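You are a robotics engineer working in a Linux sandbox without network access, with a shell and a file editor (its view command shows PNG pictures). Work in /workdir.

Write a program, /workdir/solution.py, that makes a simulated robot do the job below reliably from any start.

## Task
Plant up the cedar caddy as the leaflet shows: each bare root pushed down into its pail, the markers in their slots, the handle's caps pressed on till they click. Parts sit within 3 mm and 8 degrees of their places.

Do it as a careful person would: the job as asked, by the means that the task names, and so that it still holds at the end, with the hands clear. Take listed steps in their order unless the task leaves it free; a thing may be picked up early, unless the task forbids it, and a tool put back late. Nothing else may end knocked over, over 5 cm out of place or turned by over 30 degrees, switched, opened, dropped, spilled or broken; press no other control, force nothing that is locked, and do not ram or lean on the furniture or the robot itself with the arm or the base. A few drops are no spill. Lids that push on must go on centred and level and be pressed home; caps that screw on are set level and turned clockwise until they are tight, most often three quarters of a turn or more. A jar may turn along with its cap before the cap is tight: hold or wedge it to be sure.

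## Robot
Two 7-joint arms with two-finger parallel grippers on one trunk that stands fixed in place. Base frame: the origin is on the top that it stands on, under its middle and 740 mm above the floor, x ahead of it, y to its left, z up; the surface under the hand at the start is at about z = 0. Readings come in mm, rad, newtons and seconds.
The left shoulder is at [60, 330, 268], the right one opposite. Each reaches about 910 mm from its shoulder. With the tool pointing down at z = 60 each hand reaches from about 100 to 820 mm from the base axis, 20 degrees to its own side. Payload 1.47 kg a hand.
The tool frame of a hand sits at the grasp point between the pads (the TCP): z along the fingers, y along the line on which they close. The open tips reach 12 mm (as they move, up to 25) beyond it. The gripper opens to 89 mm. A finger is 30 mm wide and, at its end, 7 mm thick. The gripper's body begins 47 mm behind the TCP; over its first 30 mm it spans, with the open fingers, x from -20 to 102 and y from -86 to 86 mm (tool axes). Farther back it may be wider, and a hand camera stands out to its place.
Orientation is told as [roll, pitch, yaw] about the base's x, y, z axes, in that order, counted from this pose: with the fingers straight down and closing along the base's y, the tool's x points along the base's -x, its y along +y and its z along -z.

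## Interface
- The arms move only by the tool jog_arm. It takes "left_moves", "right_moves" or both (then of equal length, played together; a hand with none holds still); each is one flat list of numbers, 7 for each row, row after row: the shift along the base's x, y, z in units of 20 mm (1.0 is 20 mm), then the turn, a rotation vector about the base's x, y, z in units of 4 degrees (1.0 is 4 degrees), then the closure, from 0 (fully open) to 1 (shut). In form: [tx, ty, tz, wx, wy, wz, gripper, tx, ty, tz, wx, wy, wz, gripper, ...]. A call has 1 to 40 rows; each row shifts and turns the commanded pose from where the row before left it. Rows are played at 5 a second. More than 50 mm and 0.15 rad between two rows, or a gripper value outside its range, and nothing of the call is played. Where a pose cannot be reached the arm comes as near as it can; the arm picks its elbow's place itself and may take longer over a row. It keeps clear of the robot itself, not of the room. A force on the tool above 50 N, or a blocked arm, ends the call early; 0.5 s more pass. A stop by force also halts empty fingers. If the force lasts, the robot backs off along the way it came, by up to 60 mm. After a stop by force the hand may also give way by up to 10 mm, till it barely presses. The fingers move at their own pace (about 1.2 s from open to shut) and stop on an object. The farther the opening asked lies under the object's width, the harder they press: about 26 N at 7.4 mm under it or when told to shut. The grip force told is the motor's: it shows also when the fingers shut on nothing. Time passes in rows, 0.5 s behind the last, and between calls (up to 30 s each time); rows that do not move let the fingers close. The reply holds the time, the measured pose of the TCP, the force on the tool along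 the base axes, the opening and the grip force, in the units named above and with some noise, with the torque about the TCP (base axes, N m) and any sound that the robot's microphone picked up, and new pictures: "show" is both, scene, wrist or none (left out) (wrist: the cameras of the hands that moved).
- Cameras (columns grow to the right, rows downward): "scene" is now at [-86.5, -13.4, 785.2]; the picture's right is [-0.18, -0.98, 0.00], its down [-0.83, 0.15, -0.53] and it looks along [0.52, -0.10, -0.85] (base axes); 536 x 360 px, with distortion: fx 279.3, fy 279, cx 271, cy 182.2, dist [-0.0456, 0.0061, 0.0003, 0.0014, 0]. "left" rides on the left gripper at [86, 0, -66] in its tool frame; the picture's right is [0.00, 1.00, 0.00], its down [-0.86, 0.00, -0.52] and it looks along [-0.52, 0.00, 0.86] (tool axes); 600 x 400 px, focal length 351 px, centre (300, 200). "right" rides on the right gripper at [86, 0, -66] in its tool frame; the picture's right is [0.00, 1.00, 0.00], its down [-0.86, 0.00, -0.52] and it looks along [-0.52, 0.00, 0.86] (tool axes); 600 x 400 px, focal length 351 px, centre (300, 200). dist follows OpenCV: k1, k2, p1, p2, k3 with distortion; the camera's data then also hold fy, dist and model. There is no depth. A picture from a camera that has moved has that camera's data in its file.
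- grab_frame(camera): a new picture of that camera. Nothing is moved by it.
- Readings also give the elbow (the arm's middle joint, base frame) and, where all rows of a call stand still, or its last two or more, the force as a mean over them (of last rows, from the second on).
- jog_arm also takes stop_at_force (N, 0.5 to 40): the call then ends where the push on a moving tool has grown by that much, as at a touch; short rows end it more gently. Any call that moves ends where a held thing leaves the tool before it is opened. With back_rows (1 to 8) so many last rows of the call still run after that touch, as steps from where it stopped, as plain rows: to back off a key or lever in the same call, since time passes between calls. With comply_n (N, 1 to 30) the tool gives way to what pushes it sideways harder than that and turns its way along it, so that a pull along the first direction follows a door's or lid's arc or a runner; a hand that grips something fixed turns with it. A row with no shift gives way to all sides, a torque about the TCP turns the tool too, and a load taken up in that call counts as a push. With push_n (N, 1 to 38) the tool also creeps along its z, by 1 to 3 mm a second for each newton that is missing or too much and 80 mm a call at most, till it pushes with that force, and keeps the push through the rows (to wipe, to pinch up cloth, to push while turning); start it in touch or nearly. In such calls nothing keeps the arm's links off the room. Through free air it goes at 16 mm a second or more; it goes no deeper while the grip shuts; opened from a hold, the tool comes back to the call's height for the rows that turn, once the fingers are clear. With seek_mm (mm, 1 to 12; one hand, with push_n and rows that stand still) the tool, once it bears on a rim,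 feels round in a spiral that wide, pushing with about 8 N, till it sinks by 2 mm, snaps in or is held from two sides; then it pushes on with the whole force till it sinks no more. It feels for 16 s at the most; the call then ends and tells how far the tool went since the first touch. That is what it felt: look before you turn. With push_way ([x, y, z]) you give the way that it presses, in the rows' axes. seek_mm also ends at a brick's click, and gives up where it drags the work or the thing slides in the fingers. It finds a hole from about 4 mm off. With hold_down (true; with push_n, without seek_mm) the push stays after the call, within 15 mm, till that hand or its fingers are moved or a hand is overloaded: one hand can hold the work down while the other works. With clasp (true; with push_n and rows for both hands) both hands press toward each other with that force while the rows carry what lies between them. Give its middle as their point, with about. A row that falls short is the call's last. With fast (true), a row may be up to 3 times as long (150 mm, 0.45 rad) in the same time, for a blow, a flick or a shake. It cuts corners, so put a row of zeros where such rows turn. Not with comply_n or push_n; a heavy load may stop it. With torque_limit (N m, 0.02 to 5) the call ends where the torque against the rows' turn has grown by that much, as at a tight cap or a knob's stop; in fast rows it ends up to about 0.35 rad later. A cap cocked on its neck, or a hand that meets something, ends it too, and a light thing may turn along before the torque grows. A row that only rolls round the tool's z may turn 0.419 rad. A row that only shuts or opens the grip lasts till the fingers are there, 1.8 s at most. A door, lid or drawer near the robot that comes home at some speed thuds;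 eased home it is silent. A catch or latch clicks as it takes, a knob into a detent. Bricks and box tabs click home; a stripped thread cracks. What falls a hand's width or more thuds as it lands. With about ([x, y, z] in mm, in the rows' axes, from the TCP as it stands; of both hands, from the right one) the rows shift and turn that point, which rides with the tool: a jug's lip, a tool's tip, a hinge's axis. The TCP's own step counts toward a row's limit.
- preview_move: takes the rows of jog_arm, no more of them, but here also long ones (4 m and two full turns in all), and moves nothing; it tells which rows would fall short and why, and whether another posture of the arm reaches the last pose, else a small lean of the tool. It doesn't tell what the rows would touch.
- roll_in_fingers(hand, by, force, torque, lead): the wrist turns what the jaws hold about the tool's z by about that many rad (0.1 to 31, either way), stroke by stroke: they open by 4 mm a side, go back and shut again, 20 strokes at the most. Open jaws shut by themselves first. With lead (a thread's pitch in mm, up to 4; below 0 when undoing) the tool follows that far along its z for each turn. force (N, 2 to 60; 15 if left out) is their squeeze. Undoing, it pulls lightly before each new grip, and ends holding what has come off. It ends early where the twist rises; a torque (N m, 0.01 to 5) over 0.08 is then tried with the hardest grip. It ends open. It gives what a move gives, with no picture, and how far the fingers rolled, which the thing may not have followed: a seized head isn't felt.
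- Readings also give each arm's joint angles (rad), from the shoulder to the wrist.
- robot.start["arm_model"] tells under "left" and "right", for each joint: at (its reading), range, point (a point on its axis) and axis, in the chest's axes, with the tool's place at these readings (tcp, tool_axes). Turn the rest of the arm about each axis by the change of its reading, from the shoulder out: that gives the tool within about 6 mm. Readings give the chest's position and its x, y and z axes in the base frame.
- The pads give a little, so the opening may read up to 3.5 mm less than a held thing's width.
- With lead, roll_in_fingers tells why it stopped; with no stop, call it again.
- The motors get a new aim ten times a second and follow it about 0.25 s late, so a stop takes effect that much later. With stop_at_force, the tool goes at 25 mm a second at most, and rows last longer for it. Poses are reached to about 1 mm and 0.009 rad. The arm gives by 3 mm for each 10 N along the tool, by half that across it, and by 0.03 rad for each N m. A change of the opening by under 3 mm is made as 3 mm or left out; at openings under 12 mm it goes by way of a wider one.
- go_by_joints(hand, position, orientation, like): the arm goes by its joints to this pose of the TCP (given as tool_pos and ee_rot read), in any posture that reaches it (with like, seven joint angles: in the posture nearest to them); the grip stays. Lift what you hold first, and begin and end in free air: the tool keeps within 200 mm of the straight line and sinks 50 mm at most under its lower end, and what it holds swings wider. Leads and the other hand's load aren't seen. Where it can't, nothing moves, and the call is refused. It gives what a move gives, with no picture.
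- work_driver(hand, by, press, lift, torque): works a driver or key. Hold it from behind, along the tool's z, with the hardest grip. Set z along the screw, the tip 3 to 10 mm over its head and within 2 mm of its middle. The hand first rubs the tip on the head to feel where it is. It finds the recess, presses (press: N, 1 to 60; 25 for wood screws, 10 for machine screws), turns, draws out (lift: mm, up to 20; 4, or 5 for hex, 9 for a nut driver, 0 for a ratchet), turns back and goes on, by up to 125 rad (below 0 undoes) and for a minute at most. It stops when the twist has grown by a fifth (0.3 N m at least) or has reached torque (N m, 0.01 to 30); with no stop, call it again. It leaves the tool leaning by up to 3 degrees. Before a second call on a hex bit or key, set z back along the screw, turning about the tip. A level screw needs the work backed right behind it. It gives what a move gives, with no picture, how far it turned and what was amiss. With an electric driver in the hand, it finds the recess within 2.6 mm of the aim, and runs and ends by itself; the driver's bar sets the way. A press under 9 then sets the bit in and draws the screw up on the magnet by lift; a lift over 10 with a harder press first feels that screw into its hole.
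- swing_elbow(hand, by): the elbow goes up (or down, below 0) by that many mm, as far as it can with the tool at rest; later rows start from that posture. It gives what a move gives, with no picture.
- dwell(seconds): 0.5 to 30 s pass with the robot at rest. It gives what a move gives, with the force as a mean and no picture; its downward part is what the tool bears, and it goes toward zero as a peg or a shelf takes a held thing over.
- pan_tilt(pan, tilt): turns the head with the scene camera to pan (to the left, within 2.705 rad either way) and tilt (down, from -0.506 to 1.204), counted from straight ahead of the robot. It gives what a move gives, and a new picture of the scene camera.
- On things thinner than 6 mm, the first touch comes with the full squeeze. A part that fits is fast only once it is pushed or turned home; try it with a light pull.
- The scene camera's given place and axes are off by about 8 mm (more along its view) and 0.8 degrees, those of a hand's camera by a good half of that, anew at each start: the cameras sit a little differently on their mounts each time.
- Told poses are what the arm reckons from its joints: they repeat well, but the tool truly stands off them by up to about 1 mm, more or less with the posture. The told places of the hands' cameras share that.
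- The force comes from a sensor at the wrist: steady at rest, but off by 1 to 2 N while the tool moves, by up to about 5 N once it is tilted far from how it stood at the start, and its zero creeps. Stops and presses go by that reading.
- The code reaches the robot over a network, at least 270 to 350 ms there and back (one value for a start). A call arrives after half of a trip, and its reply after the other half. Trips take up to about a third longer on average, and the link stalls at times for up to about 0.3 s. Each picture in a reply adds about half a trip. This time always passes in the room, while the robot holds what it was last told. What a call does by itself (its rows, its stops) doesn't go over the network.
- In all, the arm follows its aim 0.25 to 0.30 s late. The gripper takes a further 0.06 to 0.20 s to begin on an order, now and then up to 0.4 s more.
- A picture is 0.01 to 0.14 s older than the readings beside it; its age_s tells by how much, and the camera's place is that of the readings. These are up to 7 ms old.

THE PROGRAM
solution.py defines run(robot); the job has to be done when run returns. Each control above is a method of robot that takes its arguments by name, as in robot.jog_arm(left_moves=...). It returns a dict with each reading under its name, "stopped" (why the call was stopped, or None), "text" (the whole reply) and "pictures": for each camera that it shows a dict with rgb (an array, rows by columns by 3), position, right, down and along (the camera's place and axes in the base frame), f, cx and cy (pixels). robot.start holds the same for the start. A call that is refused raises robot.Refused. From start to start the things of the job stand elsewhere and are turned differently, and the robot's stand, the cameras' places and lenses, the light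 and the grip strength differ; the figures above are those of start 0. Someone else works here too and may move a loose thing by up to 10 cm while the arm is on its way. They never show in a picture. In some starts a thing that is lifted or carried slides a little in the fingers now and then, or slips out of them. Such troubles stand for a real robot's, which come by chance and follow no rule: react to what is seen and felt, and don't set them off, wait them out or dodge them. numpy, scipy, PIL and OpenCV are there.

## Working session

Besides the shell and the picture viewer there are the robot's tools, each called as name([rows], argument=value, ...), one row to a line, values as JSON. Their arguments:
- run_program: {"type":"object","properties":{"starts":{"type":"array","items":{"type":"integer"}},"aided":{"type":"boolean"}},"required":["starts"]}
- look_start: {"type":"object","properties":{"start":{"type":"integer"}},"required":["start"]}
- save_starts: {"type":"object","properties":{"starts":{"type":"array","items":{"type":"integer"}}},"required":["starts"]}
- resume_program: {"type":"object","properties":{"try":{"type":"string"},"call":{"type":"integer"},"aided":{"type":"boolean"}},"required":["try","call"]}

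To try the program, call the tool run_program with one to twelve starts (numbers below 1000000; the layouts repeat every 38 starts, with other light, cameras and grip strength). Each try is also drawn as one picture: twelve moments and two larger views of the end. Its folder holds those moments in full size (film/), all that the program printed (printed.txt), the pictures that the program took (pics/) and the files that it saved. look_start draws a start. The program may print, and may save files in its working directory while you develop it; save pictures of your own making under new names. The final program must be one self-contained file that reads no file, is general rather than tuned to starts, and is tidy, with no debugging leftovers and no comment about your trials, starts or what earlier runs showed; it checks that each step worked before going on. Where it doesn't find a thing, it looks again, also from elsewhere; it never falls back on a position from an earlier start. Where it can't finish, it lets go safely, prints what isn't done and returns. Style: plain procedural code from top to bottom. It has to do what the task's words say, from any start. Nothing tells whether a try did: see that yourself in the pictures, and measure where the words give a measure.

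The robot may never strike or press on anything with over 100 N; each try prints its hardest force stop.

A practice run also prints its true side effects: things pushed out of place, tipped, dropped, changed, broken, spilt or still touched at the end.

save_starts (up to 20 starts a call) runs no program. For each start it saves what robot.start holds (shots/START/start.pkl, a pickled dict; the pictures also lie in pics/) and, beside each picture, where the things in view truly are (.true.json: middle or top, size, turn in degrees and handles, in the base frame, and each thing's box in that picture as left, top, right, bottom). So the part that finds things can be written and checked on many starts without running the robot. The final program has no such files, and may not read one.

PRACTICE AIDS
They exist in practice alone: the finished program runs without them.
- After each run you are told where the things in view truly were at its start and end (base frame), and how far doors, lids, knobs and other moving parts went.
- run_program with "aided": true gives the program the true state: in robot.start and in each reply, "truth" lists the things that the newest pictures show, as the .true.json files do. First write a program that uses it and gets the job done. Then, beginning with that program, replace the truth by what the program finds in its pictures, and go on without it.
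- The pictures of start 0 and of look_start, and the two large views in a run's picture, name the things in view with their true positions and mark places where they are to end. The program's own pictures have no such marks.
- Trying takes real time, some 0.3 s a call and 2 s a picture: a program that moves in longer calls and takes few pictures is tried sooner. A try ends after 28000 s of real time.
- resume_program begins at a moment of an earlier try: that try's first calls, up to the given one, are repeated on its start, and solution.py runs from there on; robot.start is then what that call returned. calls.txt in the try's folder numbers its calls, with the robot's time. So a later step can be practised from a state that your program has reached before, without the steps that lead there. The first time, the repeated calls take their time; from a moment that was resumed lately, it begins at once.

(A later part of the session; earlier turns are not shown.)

View /workdir/pics/a.png

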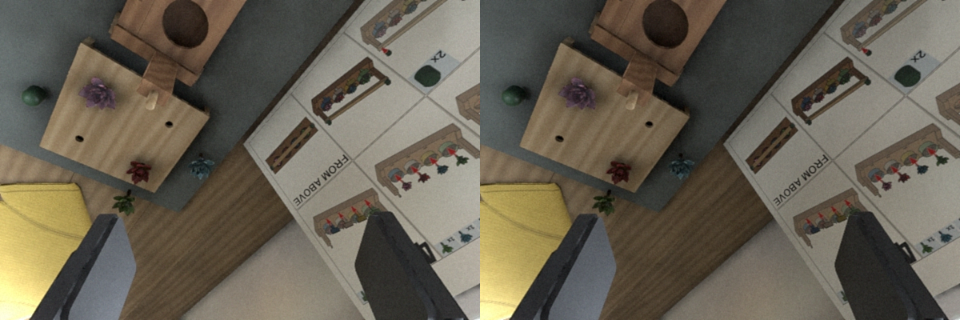

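```bash
cd /workdir; cat runs/049_start34/debug.txt | cut -c1-260 | head -40; echo; cat runs/049_start34/calls.txt | cut -c1-200 | head -30; wc -l src/*.py
```

```text
#2 SHORT row 9 (row 9: the arm would meet the robot's body; short by 13.0 mm and 0.14 rad) [-2.211, -1.869, 0.335, 2.077, 1.36, 2.693, 3.061]
#2 t10 r travel failed [353. -77.1 383.8] [ 413.8 -240.1 325.3] 159.20 393.17 | F [0.1 0. 0.3] gap 88.9 0.0  
#3 SHORT row 2 (row 2: the arm would meet the robot's body; short by 13.0 mm and 0.14 rad) [-2.213, -1.868, 0.337, 2.075, 1.358, 2.695, 3.06]
#3 t12 r travel failed [353. -77.1 383.8] [ 413.8 -240.2 325.4] 159.20 393.17 | F [0.1 0.1 0.2] gap 88.9 0.1  
#4 SHORT row 2 (row 2: the arm would meet the robot's body; short by 13.0 mm and 0.14 rad) [-2.213, -1.868, 0.337, 2.075, 1.358, 2.695, 3.06]
#4 t13 r travel failed [353. -77.1 383.8] [ 413.8 -240.2 325.4] 159.20 393.17 | F [0.1 0.1 0.1] gap 88.9 0.1  
#6 SHORT row 2 (row 2: the arm would meet the robot's body; short by 4.0 mm and 0.14 rad) [-2.213, -1.868, 0.337, 2.075, 1.358, 2.695, 3.06]
#6 t16 r travel failed [ 383. -237.1 373.8] [ 413.8 -240.2 325.4] 183.96 352.92 | F [0.1 0.1 0.2] gap 88.9 0.1  
#7 SHORT row 2 (row 2: the arm would meet the robot's body; short by 4.0 mm and 0.14 rad) [-2.213, -1.868, 0.337, 2.075, 1.358, 2.695, 3.06]
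#7 t18 r travel failed [ 383. -237.1 373.8] [ 413.8 -240.2 325.4] 183.96 352.92 | F [0. 0.1 0. ] gap 88.9 0.1  
#8 SHORT row 2 (row 2: the arm would meet the robot's body; short by 4.0 mm and 0.14 rad) [-2.213, -1.868, 0.337, 2.075, 1.358, 2.695, 3.06]
#8 t19 r travel failed [ 383. -237.1 373.8] [ 413.8 -240.2 325.4] 183.96 352.92 | F [0. 0.2 0.1] gap 88.9 0.0  
#10 SHORT row 2 (row 2: joint 7 at its end (1 is at the shoulder); short by 22.0 mm and 0.14 rad) [-2.213, -1.868, 0.337, 2.075, 1.358, 2.695, 3.06]
#10 t22 r travel failed [383. 102.9 373.8] [ 413.8 -240.2 325.4] 146.73 497.57 | F [0. 0.1 0.1] gap 88.9 0.1  
#11 SHORT row 2 (row 2: joint 7 at its end (1 is at the shoulder); short by 22.0 mm and 0.14 rad) [-2.213, -1.868, 0.337, 2.075, 1.358, 2.695, 3.06]
#11 t24 r travel failed [383. 102.9 373.8] [ 413.8 -240.2 325.4] 146.73 497.57 | F [0. 0.2 0.1] gap 88.9 0.1  
#12 SHORT row 2 (row 2: joint 7 at its end (1 is at the shoulder); short by 22.0 mm and 0.14 rad) [-2.213, -1.868, 0.337, 2.075, 1.358, 2.695, 3.06]
#12 t25 r travel failed [383. 102.9 373.8] [ 413.8 -240.2 325.4] 146.73 497.57 | F [0. 0.1 0.1] gap 88.9 0.0  
#14 SHORT row 2 (row 2: the arm would meet the robot's body; short by 12.0 mm and 0.14 rad) [-2.213, -1.868, 0.337, 2.075, 1.358, 2.695, 3.06]
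#14 t28 r travel failed [473. -77.1 383.8] [ 413.8 -240.2 325.4] 168.52 447.61 | F [0. 0.2 0. ] gap 88.9 0.0  
#15 SHORT row 2 (row 2: the arm would meet the robot's body; short by 12.0 mm and 0.14 rad) [-2.213, -1.868, 0.337, 2.075, 1.358, 2.695, 3.06]
#15 t30 r travel failed [473. -77.1 383.8] [ 413.8 -240.2 325.4] 168.52 447.61 | F [0. 0.1 0.1] gap 88.9 0.0  
#16 SHORT row 2 (row 2: the arm would meet the robot's body; short by 12.0 mm and 0.14 rad) [-2.213, -1.868, 0.337, 2.075, 1.358, 2.695, 3.06]
#16 t31 r travel failed [473. -77.1 383.8] [ 413.8 -240.2 325.4] 168.52 447.61 | F [0.2 0.2 0. ] gap 88.9 0.0  
GIVEUP the caddy was not found

1 7.5 s jog_arm
2 10.3 s jog_arm
3 11.6 s jog_arm
4 12.8 s jog_arm
5 13.2 s grab_frame
6 16.3 s jog_arm
7 17.5 s jog_arm
8 18.8 s jog_arm
9 19.1 s grab_frame
10 22.4 s jog_arm
11 23.7 s jog_arm
12 24.9 s jog_arm
13 25.3 s grab_frame
14 28.4 s jog_arm
15 29.6 s jog_arm
16 30.9 s jog_arm
17 31.3 s grab_frame
    31 src/a_head.py
   223 src/b_move.py
   210 src/c_see.py
   173 src/d_find.py
   262 src/e_fit.py
   176 src/f_plan.py
   254 src/g_look.py
   206 src/g_with.py
    79 src/h_pails.py
   179 src/i_rosettes.py
   120 src/j_markers.py
   188 src/k_bar.py
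    91 src/l_caps.py
    22 src/m_run.py
    54 src/x_dev.py
  2268 total
```

```bash
cd /workdir; cat src/a_head.py src/b_move.py src/c_see.py
```

```text
import cv2
import numpy as np
from scipy import ndimage
from scipy.optimize import least_squares
from scipy.spatial.transform import Rotation

HANDS = ("left", "right")
SHOULDER = {"left": np.array([60.0, 330.0]), "right": np.array([60.0, -330.0])}
MAST = np.array([-14.0, 0.0])
SHOULDER_Z, LONGEST = 268.0, 635.0
UP = np.array([0.0, 0.0, 1.0])
FINGERS_DOWN = np.diag([-1.0, 1.0, -1.0])
CAMERA_AT = np.array([86.0, 0.0, -66.0])
CAMERA_ALONG = np.array([-0.5172, 0.0, 0.8559])
HAND_CORNERS = np.array([(0, 0, 70), (108, 0, -60), (-57, 0, -81)] + [(x, y, z) for x in (-22, 22) for y, z in ((-55, 25), (55, 25), (-86, -45), (86, -45))])
OPEN = 89.0
SAFE_Z = 250.0
PARKED = [0.17, -0.89, -0.74, 2.2, -0.55, 1.65, 0.6]

# The caddy's frame: x away from the robot, y to the left, origin on the table under its middle.
PLACES_Y = (102.0, 34.0, -34.0, -102.0)
PAIL_X, SLOT_X, DECK_Z, MAT_Z, SOIL_Z = 10.0, -40.0, 42.0, 8.0, 58.5
RACK_PLACES = [(110.0, y, 60.0) for y in (135.0, 205.0, 275.0, 345.0)]
PEG_TOPS = [(10.0, 150.0, 159.0), (10.0, -150.0, 159.0)]
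STAND_HOLES = [(x, y, 36.0) for x in (-35.0, 55.0) for y in (-225.0, -310.0)]

# What the leaflet shows in these four places, from left to right.
PAILS = MARKERS = ("green", "yellow", "white", "blue")
ROSETTES = ("pale", "blue", "red", "pink")

state = {}


# ---------------------------------------------------------------- moving the arms

def unit(v):
    return np.asarray(v, float) / max(np.linalg.norm(v), 1e-9)


def rotation(vector):
    return Rotation.from_rotvec(vector).as_matrix()


def rotvec(R):
    return Rotation.from_matrix(R).as_rotvec()


def swing(a, b):
    """The shortest rotation that takes the direction a to the direction b."""
    about = np.cross(a, b)
    if np.linalg.norm(about) < 1e-7 and np.dot(a, b) < 0:
        return rotation(np.pi * unit(np.cross(a, (0.6, 0.8, 0.1))))
    return rotation(unit(about) * np.arctan2(np.linalg.norm(about), np.dot(a, b)))


def angle(a, b):
    return np.degrees(np.arctan2(np.linalg.norm(np.cross(a, b)), np.dot(a, b)))


def facing(yaw, pitch=0.0, roll=0.0):
    """Tool axes for angles in degrees; a positive pitch lifts the camera's side of the hand."""
    return Rotation.from_euler("xyz", [roll, pitch, yaw], degrees=True).as_matrix() @ FINGERS_DOWN


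def tip_reach(gap):
    """How far the fingertips stand beyond the TCP at this opening."""
    return np.sqrt(55.0 ** 2 - (35.465 - (OPEN - gap) / 2) ** 2) - 30.04


def reading(hand, name):
    return np.array(state["reply"][hand + "_" + name], float)


def pose(hand):
    return reading(hand, "tool_pos"), facing(*np.degrees(reading(hand, "ee_rot"))[::-1])


def rows_for(hand, poses, step=48.0):
    p0, R0 = state["aim"][hand]
    rows = []
    for p, R in poses:
        turn = rotvec(R @ R0.T)
        n = int(np.ceil(max(np.linalg.norm(p - p0) / step, np.linalg.norm(turn) / 0.145, 0.01)))
        rows += [[*((p - p0) / n / 20), *(np.degrees(turn) / n / 4), state["closure"][hand]]] * n
        p0, R0 = p, R
    return rows


def play(hand, poses, step=48.0, still=0, **options):
    """Moves through the poses; False if the call was stopped or fell short on the way."""
    rows = rows_for(hand, poses, step) + [[0.0] * 6 + [state["closure"][hand]]] * still
    for i in range(0, len(rows), 40):
        moves = {hand + "_moves": [float(v) for row in rows[i:i + 40] for v in row]}
        state["reply"] = reply = state["robot"].jog_arm(**moves, **options)
        state["heard"] += str(reply.get("heard", ""))
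        ended = reply["stopped"] or hand + " hand out of reach" in reply["text"]
        if ended or "push_n" in options:
            state["aim"][hand] = pose(hand)
        if ended:
            return False
    if poses and "push_n" not in options:
        state["aim"][hand] = poses[-1]
    return True


def shift(hand, by, **options):
    p, R = state["aim"][hand]
    return play(hand, [(p + by, R)], **options)


def set_gap(hand, gap, still=2):
    state["closure"][hand] = float(np.clip(1 - gap / OPEN, 0, 1))
    play(hand, [], still=still)


def polar(hand, p, R):
    """A pose as bearing, radius and height from the shoulder, wrist turn and lean."""
    out = p[:2] - SHOULDER[hand]
    bearing = np.arctan2(out[1], out[0])
    lean = swing(-UP, R[:, 2])
    upright = lean.T @ R
    wrist = (np.arctan2(-upright[1, 0], -upright[0, 0]) - bearing) % (2 * np.pi)
    return np.array([bearing, np.linalg.norm(out), p[2], wrist, *(rotation(-bearing * UP) @ rotvec(lean))[:2]])


def unpolar(hand, q):
    p = np.array([*(SHOULDER[hand] + q[1] * np.array([np.cos(q[0]), np.sin(q[0])])), q[2]])
    return p, rotation(q[0] * UP) @ rotation([q[4], q[5], 0]) @ facing(np.degrees(q[3]))


def under_leaflet(p, R):
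    """How far a hand at this pose has to rise to pass well over the leaflet."""
    if state["caddy"] is None:
        return 0.0
    x, y, z = caddy_local(p + HAND_CORNERS @ R.T).T
    return np.max((np.minimum(1.39 * (x - 150), 300) - z).clip(0) * (np.abs(y) < 270))


def stretch(hand, p, R):
    """How far the wrist is from the shoulder when the hand is at this pose."""
    x, y, z = (p - (*SHOULDER[hand], SHOULDER_Z)) @ R - 269 * UP
    return np.hypot(np.hypot(x, y) - 76, z)


def within_reach(hand, p, R):
    """The place, drawn toward the shoulder as far as the arm needs."""
    inward = unit((*(SHOULDER[hand] - p[:2]), 0))
    return next((p + far * inward for far in range(0, 400, 3) if stretch(hand, p + far * inward, R) < LONGEST), p)


def route(hand, p, R, height=SAFE_Z):
    """Up to a safe height, round the shoulder without winding the wrist past its stop, and down."""
    p0, R0 = state["aim"][hand]
    a, b = polar(hand, p0, R0), polar(hand, p, R)
    a[2], b[2] = max(a[2], height), max(b[2], height)
    d = b - a
    length = np.linalg.norm([d[0] * max(a[1], b[1]), d[1], d[2]])
    n = int(np.ceil(max(length / 46, np.linalg.norm([d[0] + d[3], d[4], d[5]]) / 0.135, 1)))
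    way = [(q + UP * under_leaflet(q, Q), Q) for q, Q in (unpolar(hand, a + d * i / n) for i in range(n + 1))]
    way = [(p0 + (190 - p0[2]) * UP, R0)] * int(p0[2] < 160) + way + [(p + (190 - p[2]) * UP, R)] * int(p[2] < 160)
    return [(within_reach(hand, q, Q), Q) for q, Q in way] + [(p, R)]


def travel(hand, p, R, height=SAFE_Z, still=1):
    """True if the hand got there. Where the arm falls short it tries a higher way; after a touch it does not go on."""
    for higher in (0, 0, 90):
        state["aim"][hand] = pose(hand)
        play(hand, route(hand, p, R, height + higher), still=still)
        q, Q = pose(hand)
        if np.linalg.norm(q - p) < 4 and np.linalg.norm(rotvec(Q @ R.T)) < 0.04:
            return True
        DEBUG(hand, "travel failed", p, q, np.degrees(polar(hand, p, R)[3]), stretch(hand, p, R))
        if state["reply"]["stopped"] and "held thing" not in state["reply"]["stopped"]:
            break
    state["aim"][hand] = pose(hand)
    return False


def reachable(hand, poses):
    """Asks the robot whether it could go to the first of these poses and on through the others."""
    way = route(hand, *poses[0])
    way = way[:-2:max(1, len(way) // 12)] + way[-2:] + poses[1:]
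    p0, R0 = state["aim"][hand]
    rows = []
    for p, R in way:
        rows += [*((p - p0) / 20), *(np.degrees(rotvec(R @ R0.T)) / 4), state["closure"][hand]]
        p0, R0 = p, R
    try:
        reply = state["robot"].preview_move(**{hand + "_moves": [float(v) for v in rows]})
    except state["robot"].Refused:
        return False
    return hand + " hand would fall short" not in reply


def wound(hand):
    """Whether the shoulder has turned itself toward its stop."""
    return abs(reading(hand, "joint angles")[0]) > 2.3


def park(hand):
    """Takes a hand out to its own side, where the other cannot meet it, and into an easy posture."""
    side = 1 if hand == "left" else -1
    p, R = np.array([230.0, 600.0 * side, 330.0]), facing(180 + 58 * side)
    if (np.linalg.norm(pose(hand)[0] - p) > 10 and not travel(hand, p, R)) or wound(hand):
        shift(hand, max(380 - pose(hand)[0][2], 0) * UP, step=20)
        state["reply"] = state["robot"].go_by_joints(hand=hand, position=p.tolist(), orientation=[0.0, 0.0, float(np.radians(-122 * side))], like=PARKED)
        state["aim"][hand] = pose(hand)


def other(hand):
    return HANDS[1 - HANDS.index(hand)]


def force(hand):
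    return reading(hand, "ft_force")


def lower(hand, p, R, limit):
    """A slow straight move that ends at a touch; True if nothing was touched."""
    return play(hand, [(p, R)], step=8, still=1, stop_at_force=limit)


def push_down(hand, lowest, most, step):
    """Goes down in small steps and gives way sideways, till this height, this force or a snap; gives the force."""
    play(hand, [], still=3)
    zero, heard = force(hand), len(state["heard"])
    for _ in range(45):
        load, left = force(hand) - zero, pose(hand)[0][2] - lowest
        if left < 0.4 or load[2] > most or "snap" in state["heard"][heard:]:
            break
        if not shift(hand, (0.15 * load[0], 0.15 * load[1], -min(step, left + 0.3)), still=3):
            break
    return force(hand)[2] - zero[2]


def settle(hand, p, R, point=np.zeros(3), tolerance=0.35):
    """Comes down to a pose from above, again and again, till the tool's point is there despite the joints' play."""
    goal, aim = p + R @ point, p.copy()
    for _ in range(6):
        play(hand, [(aim + UP * up, R) for up in (20, 12, 6, 2, 0)], still=1)
        q, Q = pose(hand)
        error = goal - (q + Q @ point)
        if np.linalg.norm(error[:2]) < tolerance and abs(error[2]) < 1.2:
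            break
        aim = aim + error
    return error


def begin(robot):
    state.update(robot=robot, reply=robot.start, heard="", caddy=None, failed=[], things=[], placed=[], not_there=[], grey={}, picks={},
                 thorough=False, untouched=False)
    state["fix"] = {hand: np.zeros(7) for hand in HANDS}
    state["aim"] = {hand: pose(hand) for hand in HANDS}
    state["closure"] = {hand: float(np.clip(1 - reading(hand, "finger_gap") / 88.7, 0, 1)) for hand in HANDS}


# ---------------------------------------------------------------- pictures

def prepare(hand, taken, gap):
    """A picture with its camera's data, and a mask of what the fingers leave free."""
    axes = Rotation.from_matrix(np.array([taken["right"], taken["down"], taken["along"]]).T).as_matrix()
    rgb = taken["rgb"].astype(np.float32)
    free = np.ones(rgb.shape[:2], np.uint8)
    middle = np.array([taken["cx"], taken["cy"]]) - 0.5
    in_tool = np.array([[0, 1, 0], [-CAMERA_ALONG[2], 0, CAMERA_ALONG[0]], CAMERA_ALONG])
    for side in (-1, 1):
        corners = np.array([[x, side * (gap / 2 + y), z] for x in (-18, 18)
                            for y, z in ((-3, tip_reach(gap) + 3), (12, tip_reach(gap) + 3), (-3, -35), (30, -35))])
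        seen = (corners - CAMERA_AT) @ in_tool.T
        cv2.fillConvexPoly(free, cv2.convexHull((seen[:, :2] / seen[:, 2:] * taken["f"] + middle).astype(np.int32)), 0)
    return {"hand": hand, "rgb": rgb, "free": free, "at": np.array(taken["position"], float), "axes": axes,
            "f": taken["f"], "middle": middle}


def take_picture(hand):
    pic = prepare(hand, state["robot"].grab_frame(camera=hand)["pictures"][hand], reading(hand, "finger_gap"))
    p, R = pose(other(hand))
    return dict(pic, other=p - 60 * R[:, 2])


def view_from(hand, place, yaw, pitch):
    """A picture with the hand's camera at this place, or as near to it as the arm gets."""
    R = facing(yaw, pitch)
    if wound(hand):
        park(hand)
    travel(hand, within_reach(hand, np.asarray(place, float) - R @ CAMERA_AT, R), R, height=200, still=2)
    return take_picture(hand)


def camera(pic, fix=None):
    """Place, axes and focal length of the picture's camera, with its mounting error taken out."""
    fix = state["fix"][pic["hand"]] if fix is None else fix
    return pic["at"] + pic["axes"] @ fix[:3], pic["axes"] @ rotation(np.radians(fix[3:6])), pic["f"] * (1 + fix[6] / 100)


def project(pic, points, fix=None):
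    at, axes, f = camera(pic, fix)
    seen = (np.asarray(points, float) - at) @ axes
    return seen[..., :2] / np.maximum(seen[..., 2:], 1.0) * f + pic["middle"]


def rays(pic, pixels):
    at, axes, f = camera(pic)
    flat = (np.asarray(pixels, float) - pic["middle"]) / f
    way = np.concatenate([flat, np.ones(flat.shape[:-1] + (1,))], -1) @ axes.T
    return at, way / np.linalg.norm(way, axis=-1, keepdims=True)


def at_height(pic, pixels, z):
    at, way = rays(pic, pixels)
    return at + way * (z - at[2]) / np.minimum(way[..., 2:], -0.01)


def sample(image, pixels, border=cv2.BORDER_REPLICATE):
    flat = np.asarray(pixels, np.float32).reshape(-1, pixels.shape[-2], 2)
    values = cv2.remap(image, flat, None, cv2.INTER_LINEAR, borderMode=border)
    return values.reshape(pixels.shape[:-1] + image.shape[2:])


def visible(pic, points):
    return sample(pic["free"], project(pic, np.atleast_2d(points)), cv2.BORDER_CONSTANT) > 0


def plane_grid(centre, half, step, axes=np.eye(3)):
    """Points of a square patch round the centre; rows run along the first axis, columns along the second."""
    ticks = np.arange(-round(half / step), round(half / step) + 1) * step
    return centre + ticks[:, None, None] * axes[:, 0] + ticks[None, :, None] * axes[:, 1]


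def triangulate(pics, pixels):
    """The point nearest to the rays through these pixels, and by how far they miss it."""
    lines = [rays(pic, pixel) for pic, pixel in zip(pics, pixels)]
    across = [np.eye(3) - np.outer(way, way) for _, way in lines]
    point = np.linalg.lstsq(sum(across), sum(a @ at for a, (at, _) in zip(across, lines)), rcond=None)[0]
    return point, max(np.linalg.norm(a @ (point - at)) for a, (at, _) in zip(across, lines))


def outflow(patch, step, blur=0.4, softness=0.08):
    """Summed over a shape, this tells how much of its outline is an edge that is darker inside."""
    smooth = ndimage.gaussian_filter(patch, blur / step)
    slope = np.array(np.gradient(smooth, step)) / (ndimage.gaussian_filter(patch, 5 * blur / step) + 8)
    slope /= np.hypot(np.hypot(*slope), softness)
    return ((np.gradient(slope[0], step, axis=0) + np.gradient(slope[1], step, axis=1)) * step ** 2).astype(np.float32)


def stencil(shape, step):
    """A disc (radius,) or an oblong (half length, half width), weighted by the length of its outline."""
    x, y, _ = np.abs(plane_grid(np.zeros(3), max(shape) + step, step)).transpose(2, 0, 1)
    if len(shape) == 1:
        inside, outline = shape[0] - np.hypot(x, y), 2 * np.pi * shape[0]
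    else:
        inside, outline = np.minimum(shape[0] - x, shape[1] - y), 4 * sum(shape)
    return (np.clip(inside / step + 0.5, 0, 1) / outline).astype(np.float32)


def locate(pic, centre, shape, reach, axes=np.eye(3), darker=1):
    """Finds a flat shape near where it is expected; gives its place in its own plane and how clear it is."""
    step = 0.25 if max(shape) + reach < 20 else 0.5
    grid = plane_grid(centre, max(shape) + reach + 2, step, axes)
    patch = sample(pic["rgb"], project(pic, grid)) @ np.float32([0.5, 0.35, 0.15])
    flow = darker * outflow(patch, step, softness=0.2) * visible(pic, grid)
    score = cv2.filter2D(flow, -1, stencil(shape, step), borderType=cv2.BORDER_CONSTANT)
    score[np.linalg.norm(grid - centre, axis=2) > reach] = -1
    best = np.unravel_index(score.argmax(), score.shape)
    weight = np.maximum(score - 0.9 * score[best], 0) * (np.linalg.norm(grid - grid[best], axis=2) < 1.5) + 1e-12
    place = np.tensordot(weight, grid, 2) / weight.sum()
    around = plane_grid(place, max(shape) + 1, max(shape) + 1, axes)
    return place, float(score[best]) * visible(pic, around).all()


def find_mark(pics, near, shape, reach, axes=np.eye(3)):
    """The place of a dark flat shape from two or more pictures, or None."""
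    found = [(pic, *locate(pic, near, shape, reach, axes)) for pic in pics]
    found = [(pic, project(pic, place)) for pic, place, score in found if score > 0.55]
    if len(found) < 2:
        return None
    point, miss = triangulate(*zip(*found))
    return point if miss < 1.2 else None


# ---------------------------------------------------------------- the caddy

def caddy_axes(frame=None):
    return rotation((state["caddy"] if frame is None else frame)[2] * UP)


def on_caddy(points, frame=None):
    frame = state["caddy"] if frame is None else frame
    return np.asarray(points, float) @ caddy_axes(frame).T + [frame[0], frame[1], 0.0]


def caddy_local(points):
    return (np.asarray(points, float) - on_caddy(np.zeros(3))) @ caddy_axes()


def over_deck(points, margin=0.0):
    return (np.abs(caddy_local(points)[..., :2]) < np.add((50, 158), margin)).all(-1)


def ground(points):
    """The height of the deck, the stand, the board or the bare table under these points."""
    local = caddy_local(points)
    on_stand = (np.abs(local[..., :2] - STAND[:2]) < STAND[2:4]).all(-1) & (local[..., 2] > 38)
    return np.select([over_deck(points) & (local[..., 2] > 30), on_stand], [DECK_Z, STAND[5]], MAT_Z * (np.abs(local[..., :2]) < BOARD[2:4]).all(-1))


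def search_caddy(pic):
    """The row of four round holes with its slots: gives x, y and turn of the caddy, or None."""
    step, best = 1.5, (0.3, None)
    centre = at_height(pic, pic["middle"], DECK_Z)
    grid = plane_grid(centre, 420, step)
    flow = outflow(sample(pic["rgb"], project(pic, grid))[..., 0], step, 1.2, 0.04) * visible(pic, grid)
    holes = cv2.filter2D(flow, -1, stencil((24.5,), step))
    slots = ndimage.maximum_filter(cv2.filter2D(flow, -1, stencil((2.0, 6.0), step)), 3)
    for turn in np.radians(np.arange(-30, 30.1, 1.5)):
        total = 0
        for score, x in ((holes, PAIL_X), (slots, SLOT_X)):
            spots = np.round(on_caddy([[x, y, 0] for y in PLACES_Y], (0, 0, turn)) / step).astype(int)
            total = total + np.sort([np.roll(score, -spot[:2], (0, 1)) for spot in spots], 0)[:3].mean(0) / 2
        if total.max() > best[0]:
            best = total.max(), np.array([*grid[np.unravel_index(total.argmax(), total.shape)][:2], turn])
    return best[1]


def landmarks(pics, reach, holes=True):
    """The slots and open holes that the pictures show, as (picture, place on the caddy, pixel)."""
    marks = [((SLOT_X, y, DECK_Z), (2.0, 6.0)) for y in PLACES_Y] + [(hole, (5.0,)) for hole in STAND_HOLES]
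    marks += [((PAIL_X, y, DECK_Z), (24.5,)) for y in PLACES_Y if holes]
    found = []
    for pic in pics:
        for place, shape in marks:
            if visible(pic, on_caddy(place)).all():
                point, score = locate(pic, on_caddy(place), shape, reach, caddy_axes())
                if score > 0.6:
                    found.append((pic, np.array(place), project(pic, point), score))
    return found


def calibrate(hand, pics):
    """Fits the caddy's place and the camera's mounting error to views from several sides."""
    spread = np.array([5, 5, 9, 0.5, 0.5, 0.5, 0.5])
    for reach, least in ((24, 10), (9, 15), (4, 20), (3, 20)):
        found = landmarks(pics, reach)
        if len(found) < least:
            return False

        def misses(x):
            return np.concatenate([project(pic, on_caddy(place, x[:3]), x[3:]) - pixel for pic, place, pixel, _ in found]
                                  + [0.3 * x[3:] / spread])

        fit = least_squares(misses, np.r_[state["caddy"], state["fix"][hand]], loss="soft_l1", f_scale=0.4)
        state["caddy"], state["fix"][hand] = fit.x[:3], fit.x[3:]
    return np.median(np.abs(fit.fun)) < 0.7


def follow_caddy(pics):
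    """The board may slide: sets its place anew from the slots and holes that these pictures show."""
    found = landmarks(pics, 4)
    if len(found) >= 4:
        def misses(frame):
            return np.concatenate([project(pic, on_caddy(place, frame)) - pixel for pic, place, pixel, _ in found]
                                  + [(frame - state["caddy"]) * (0.1, 0.1, 100)])

        state["caddy"] = least_squares(misses, state["caddy"], loss="soft_l1", f_scale=0.4).x
```

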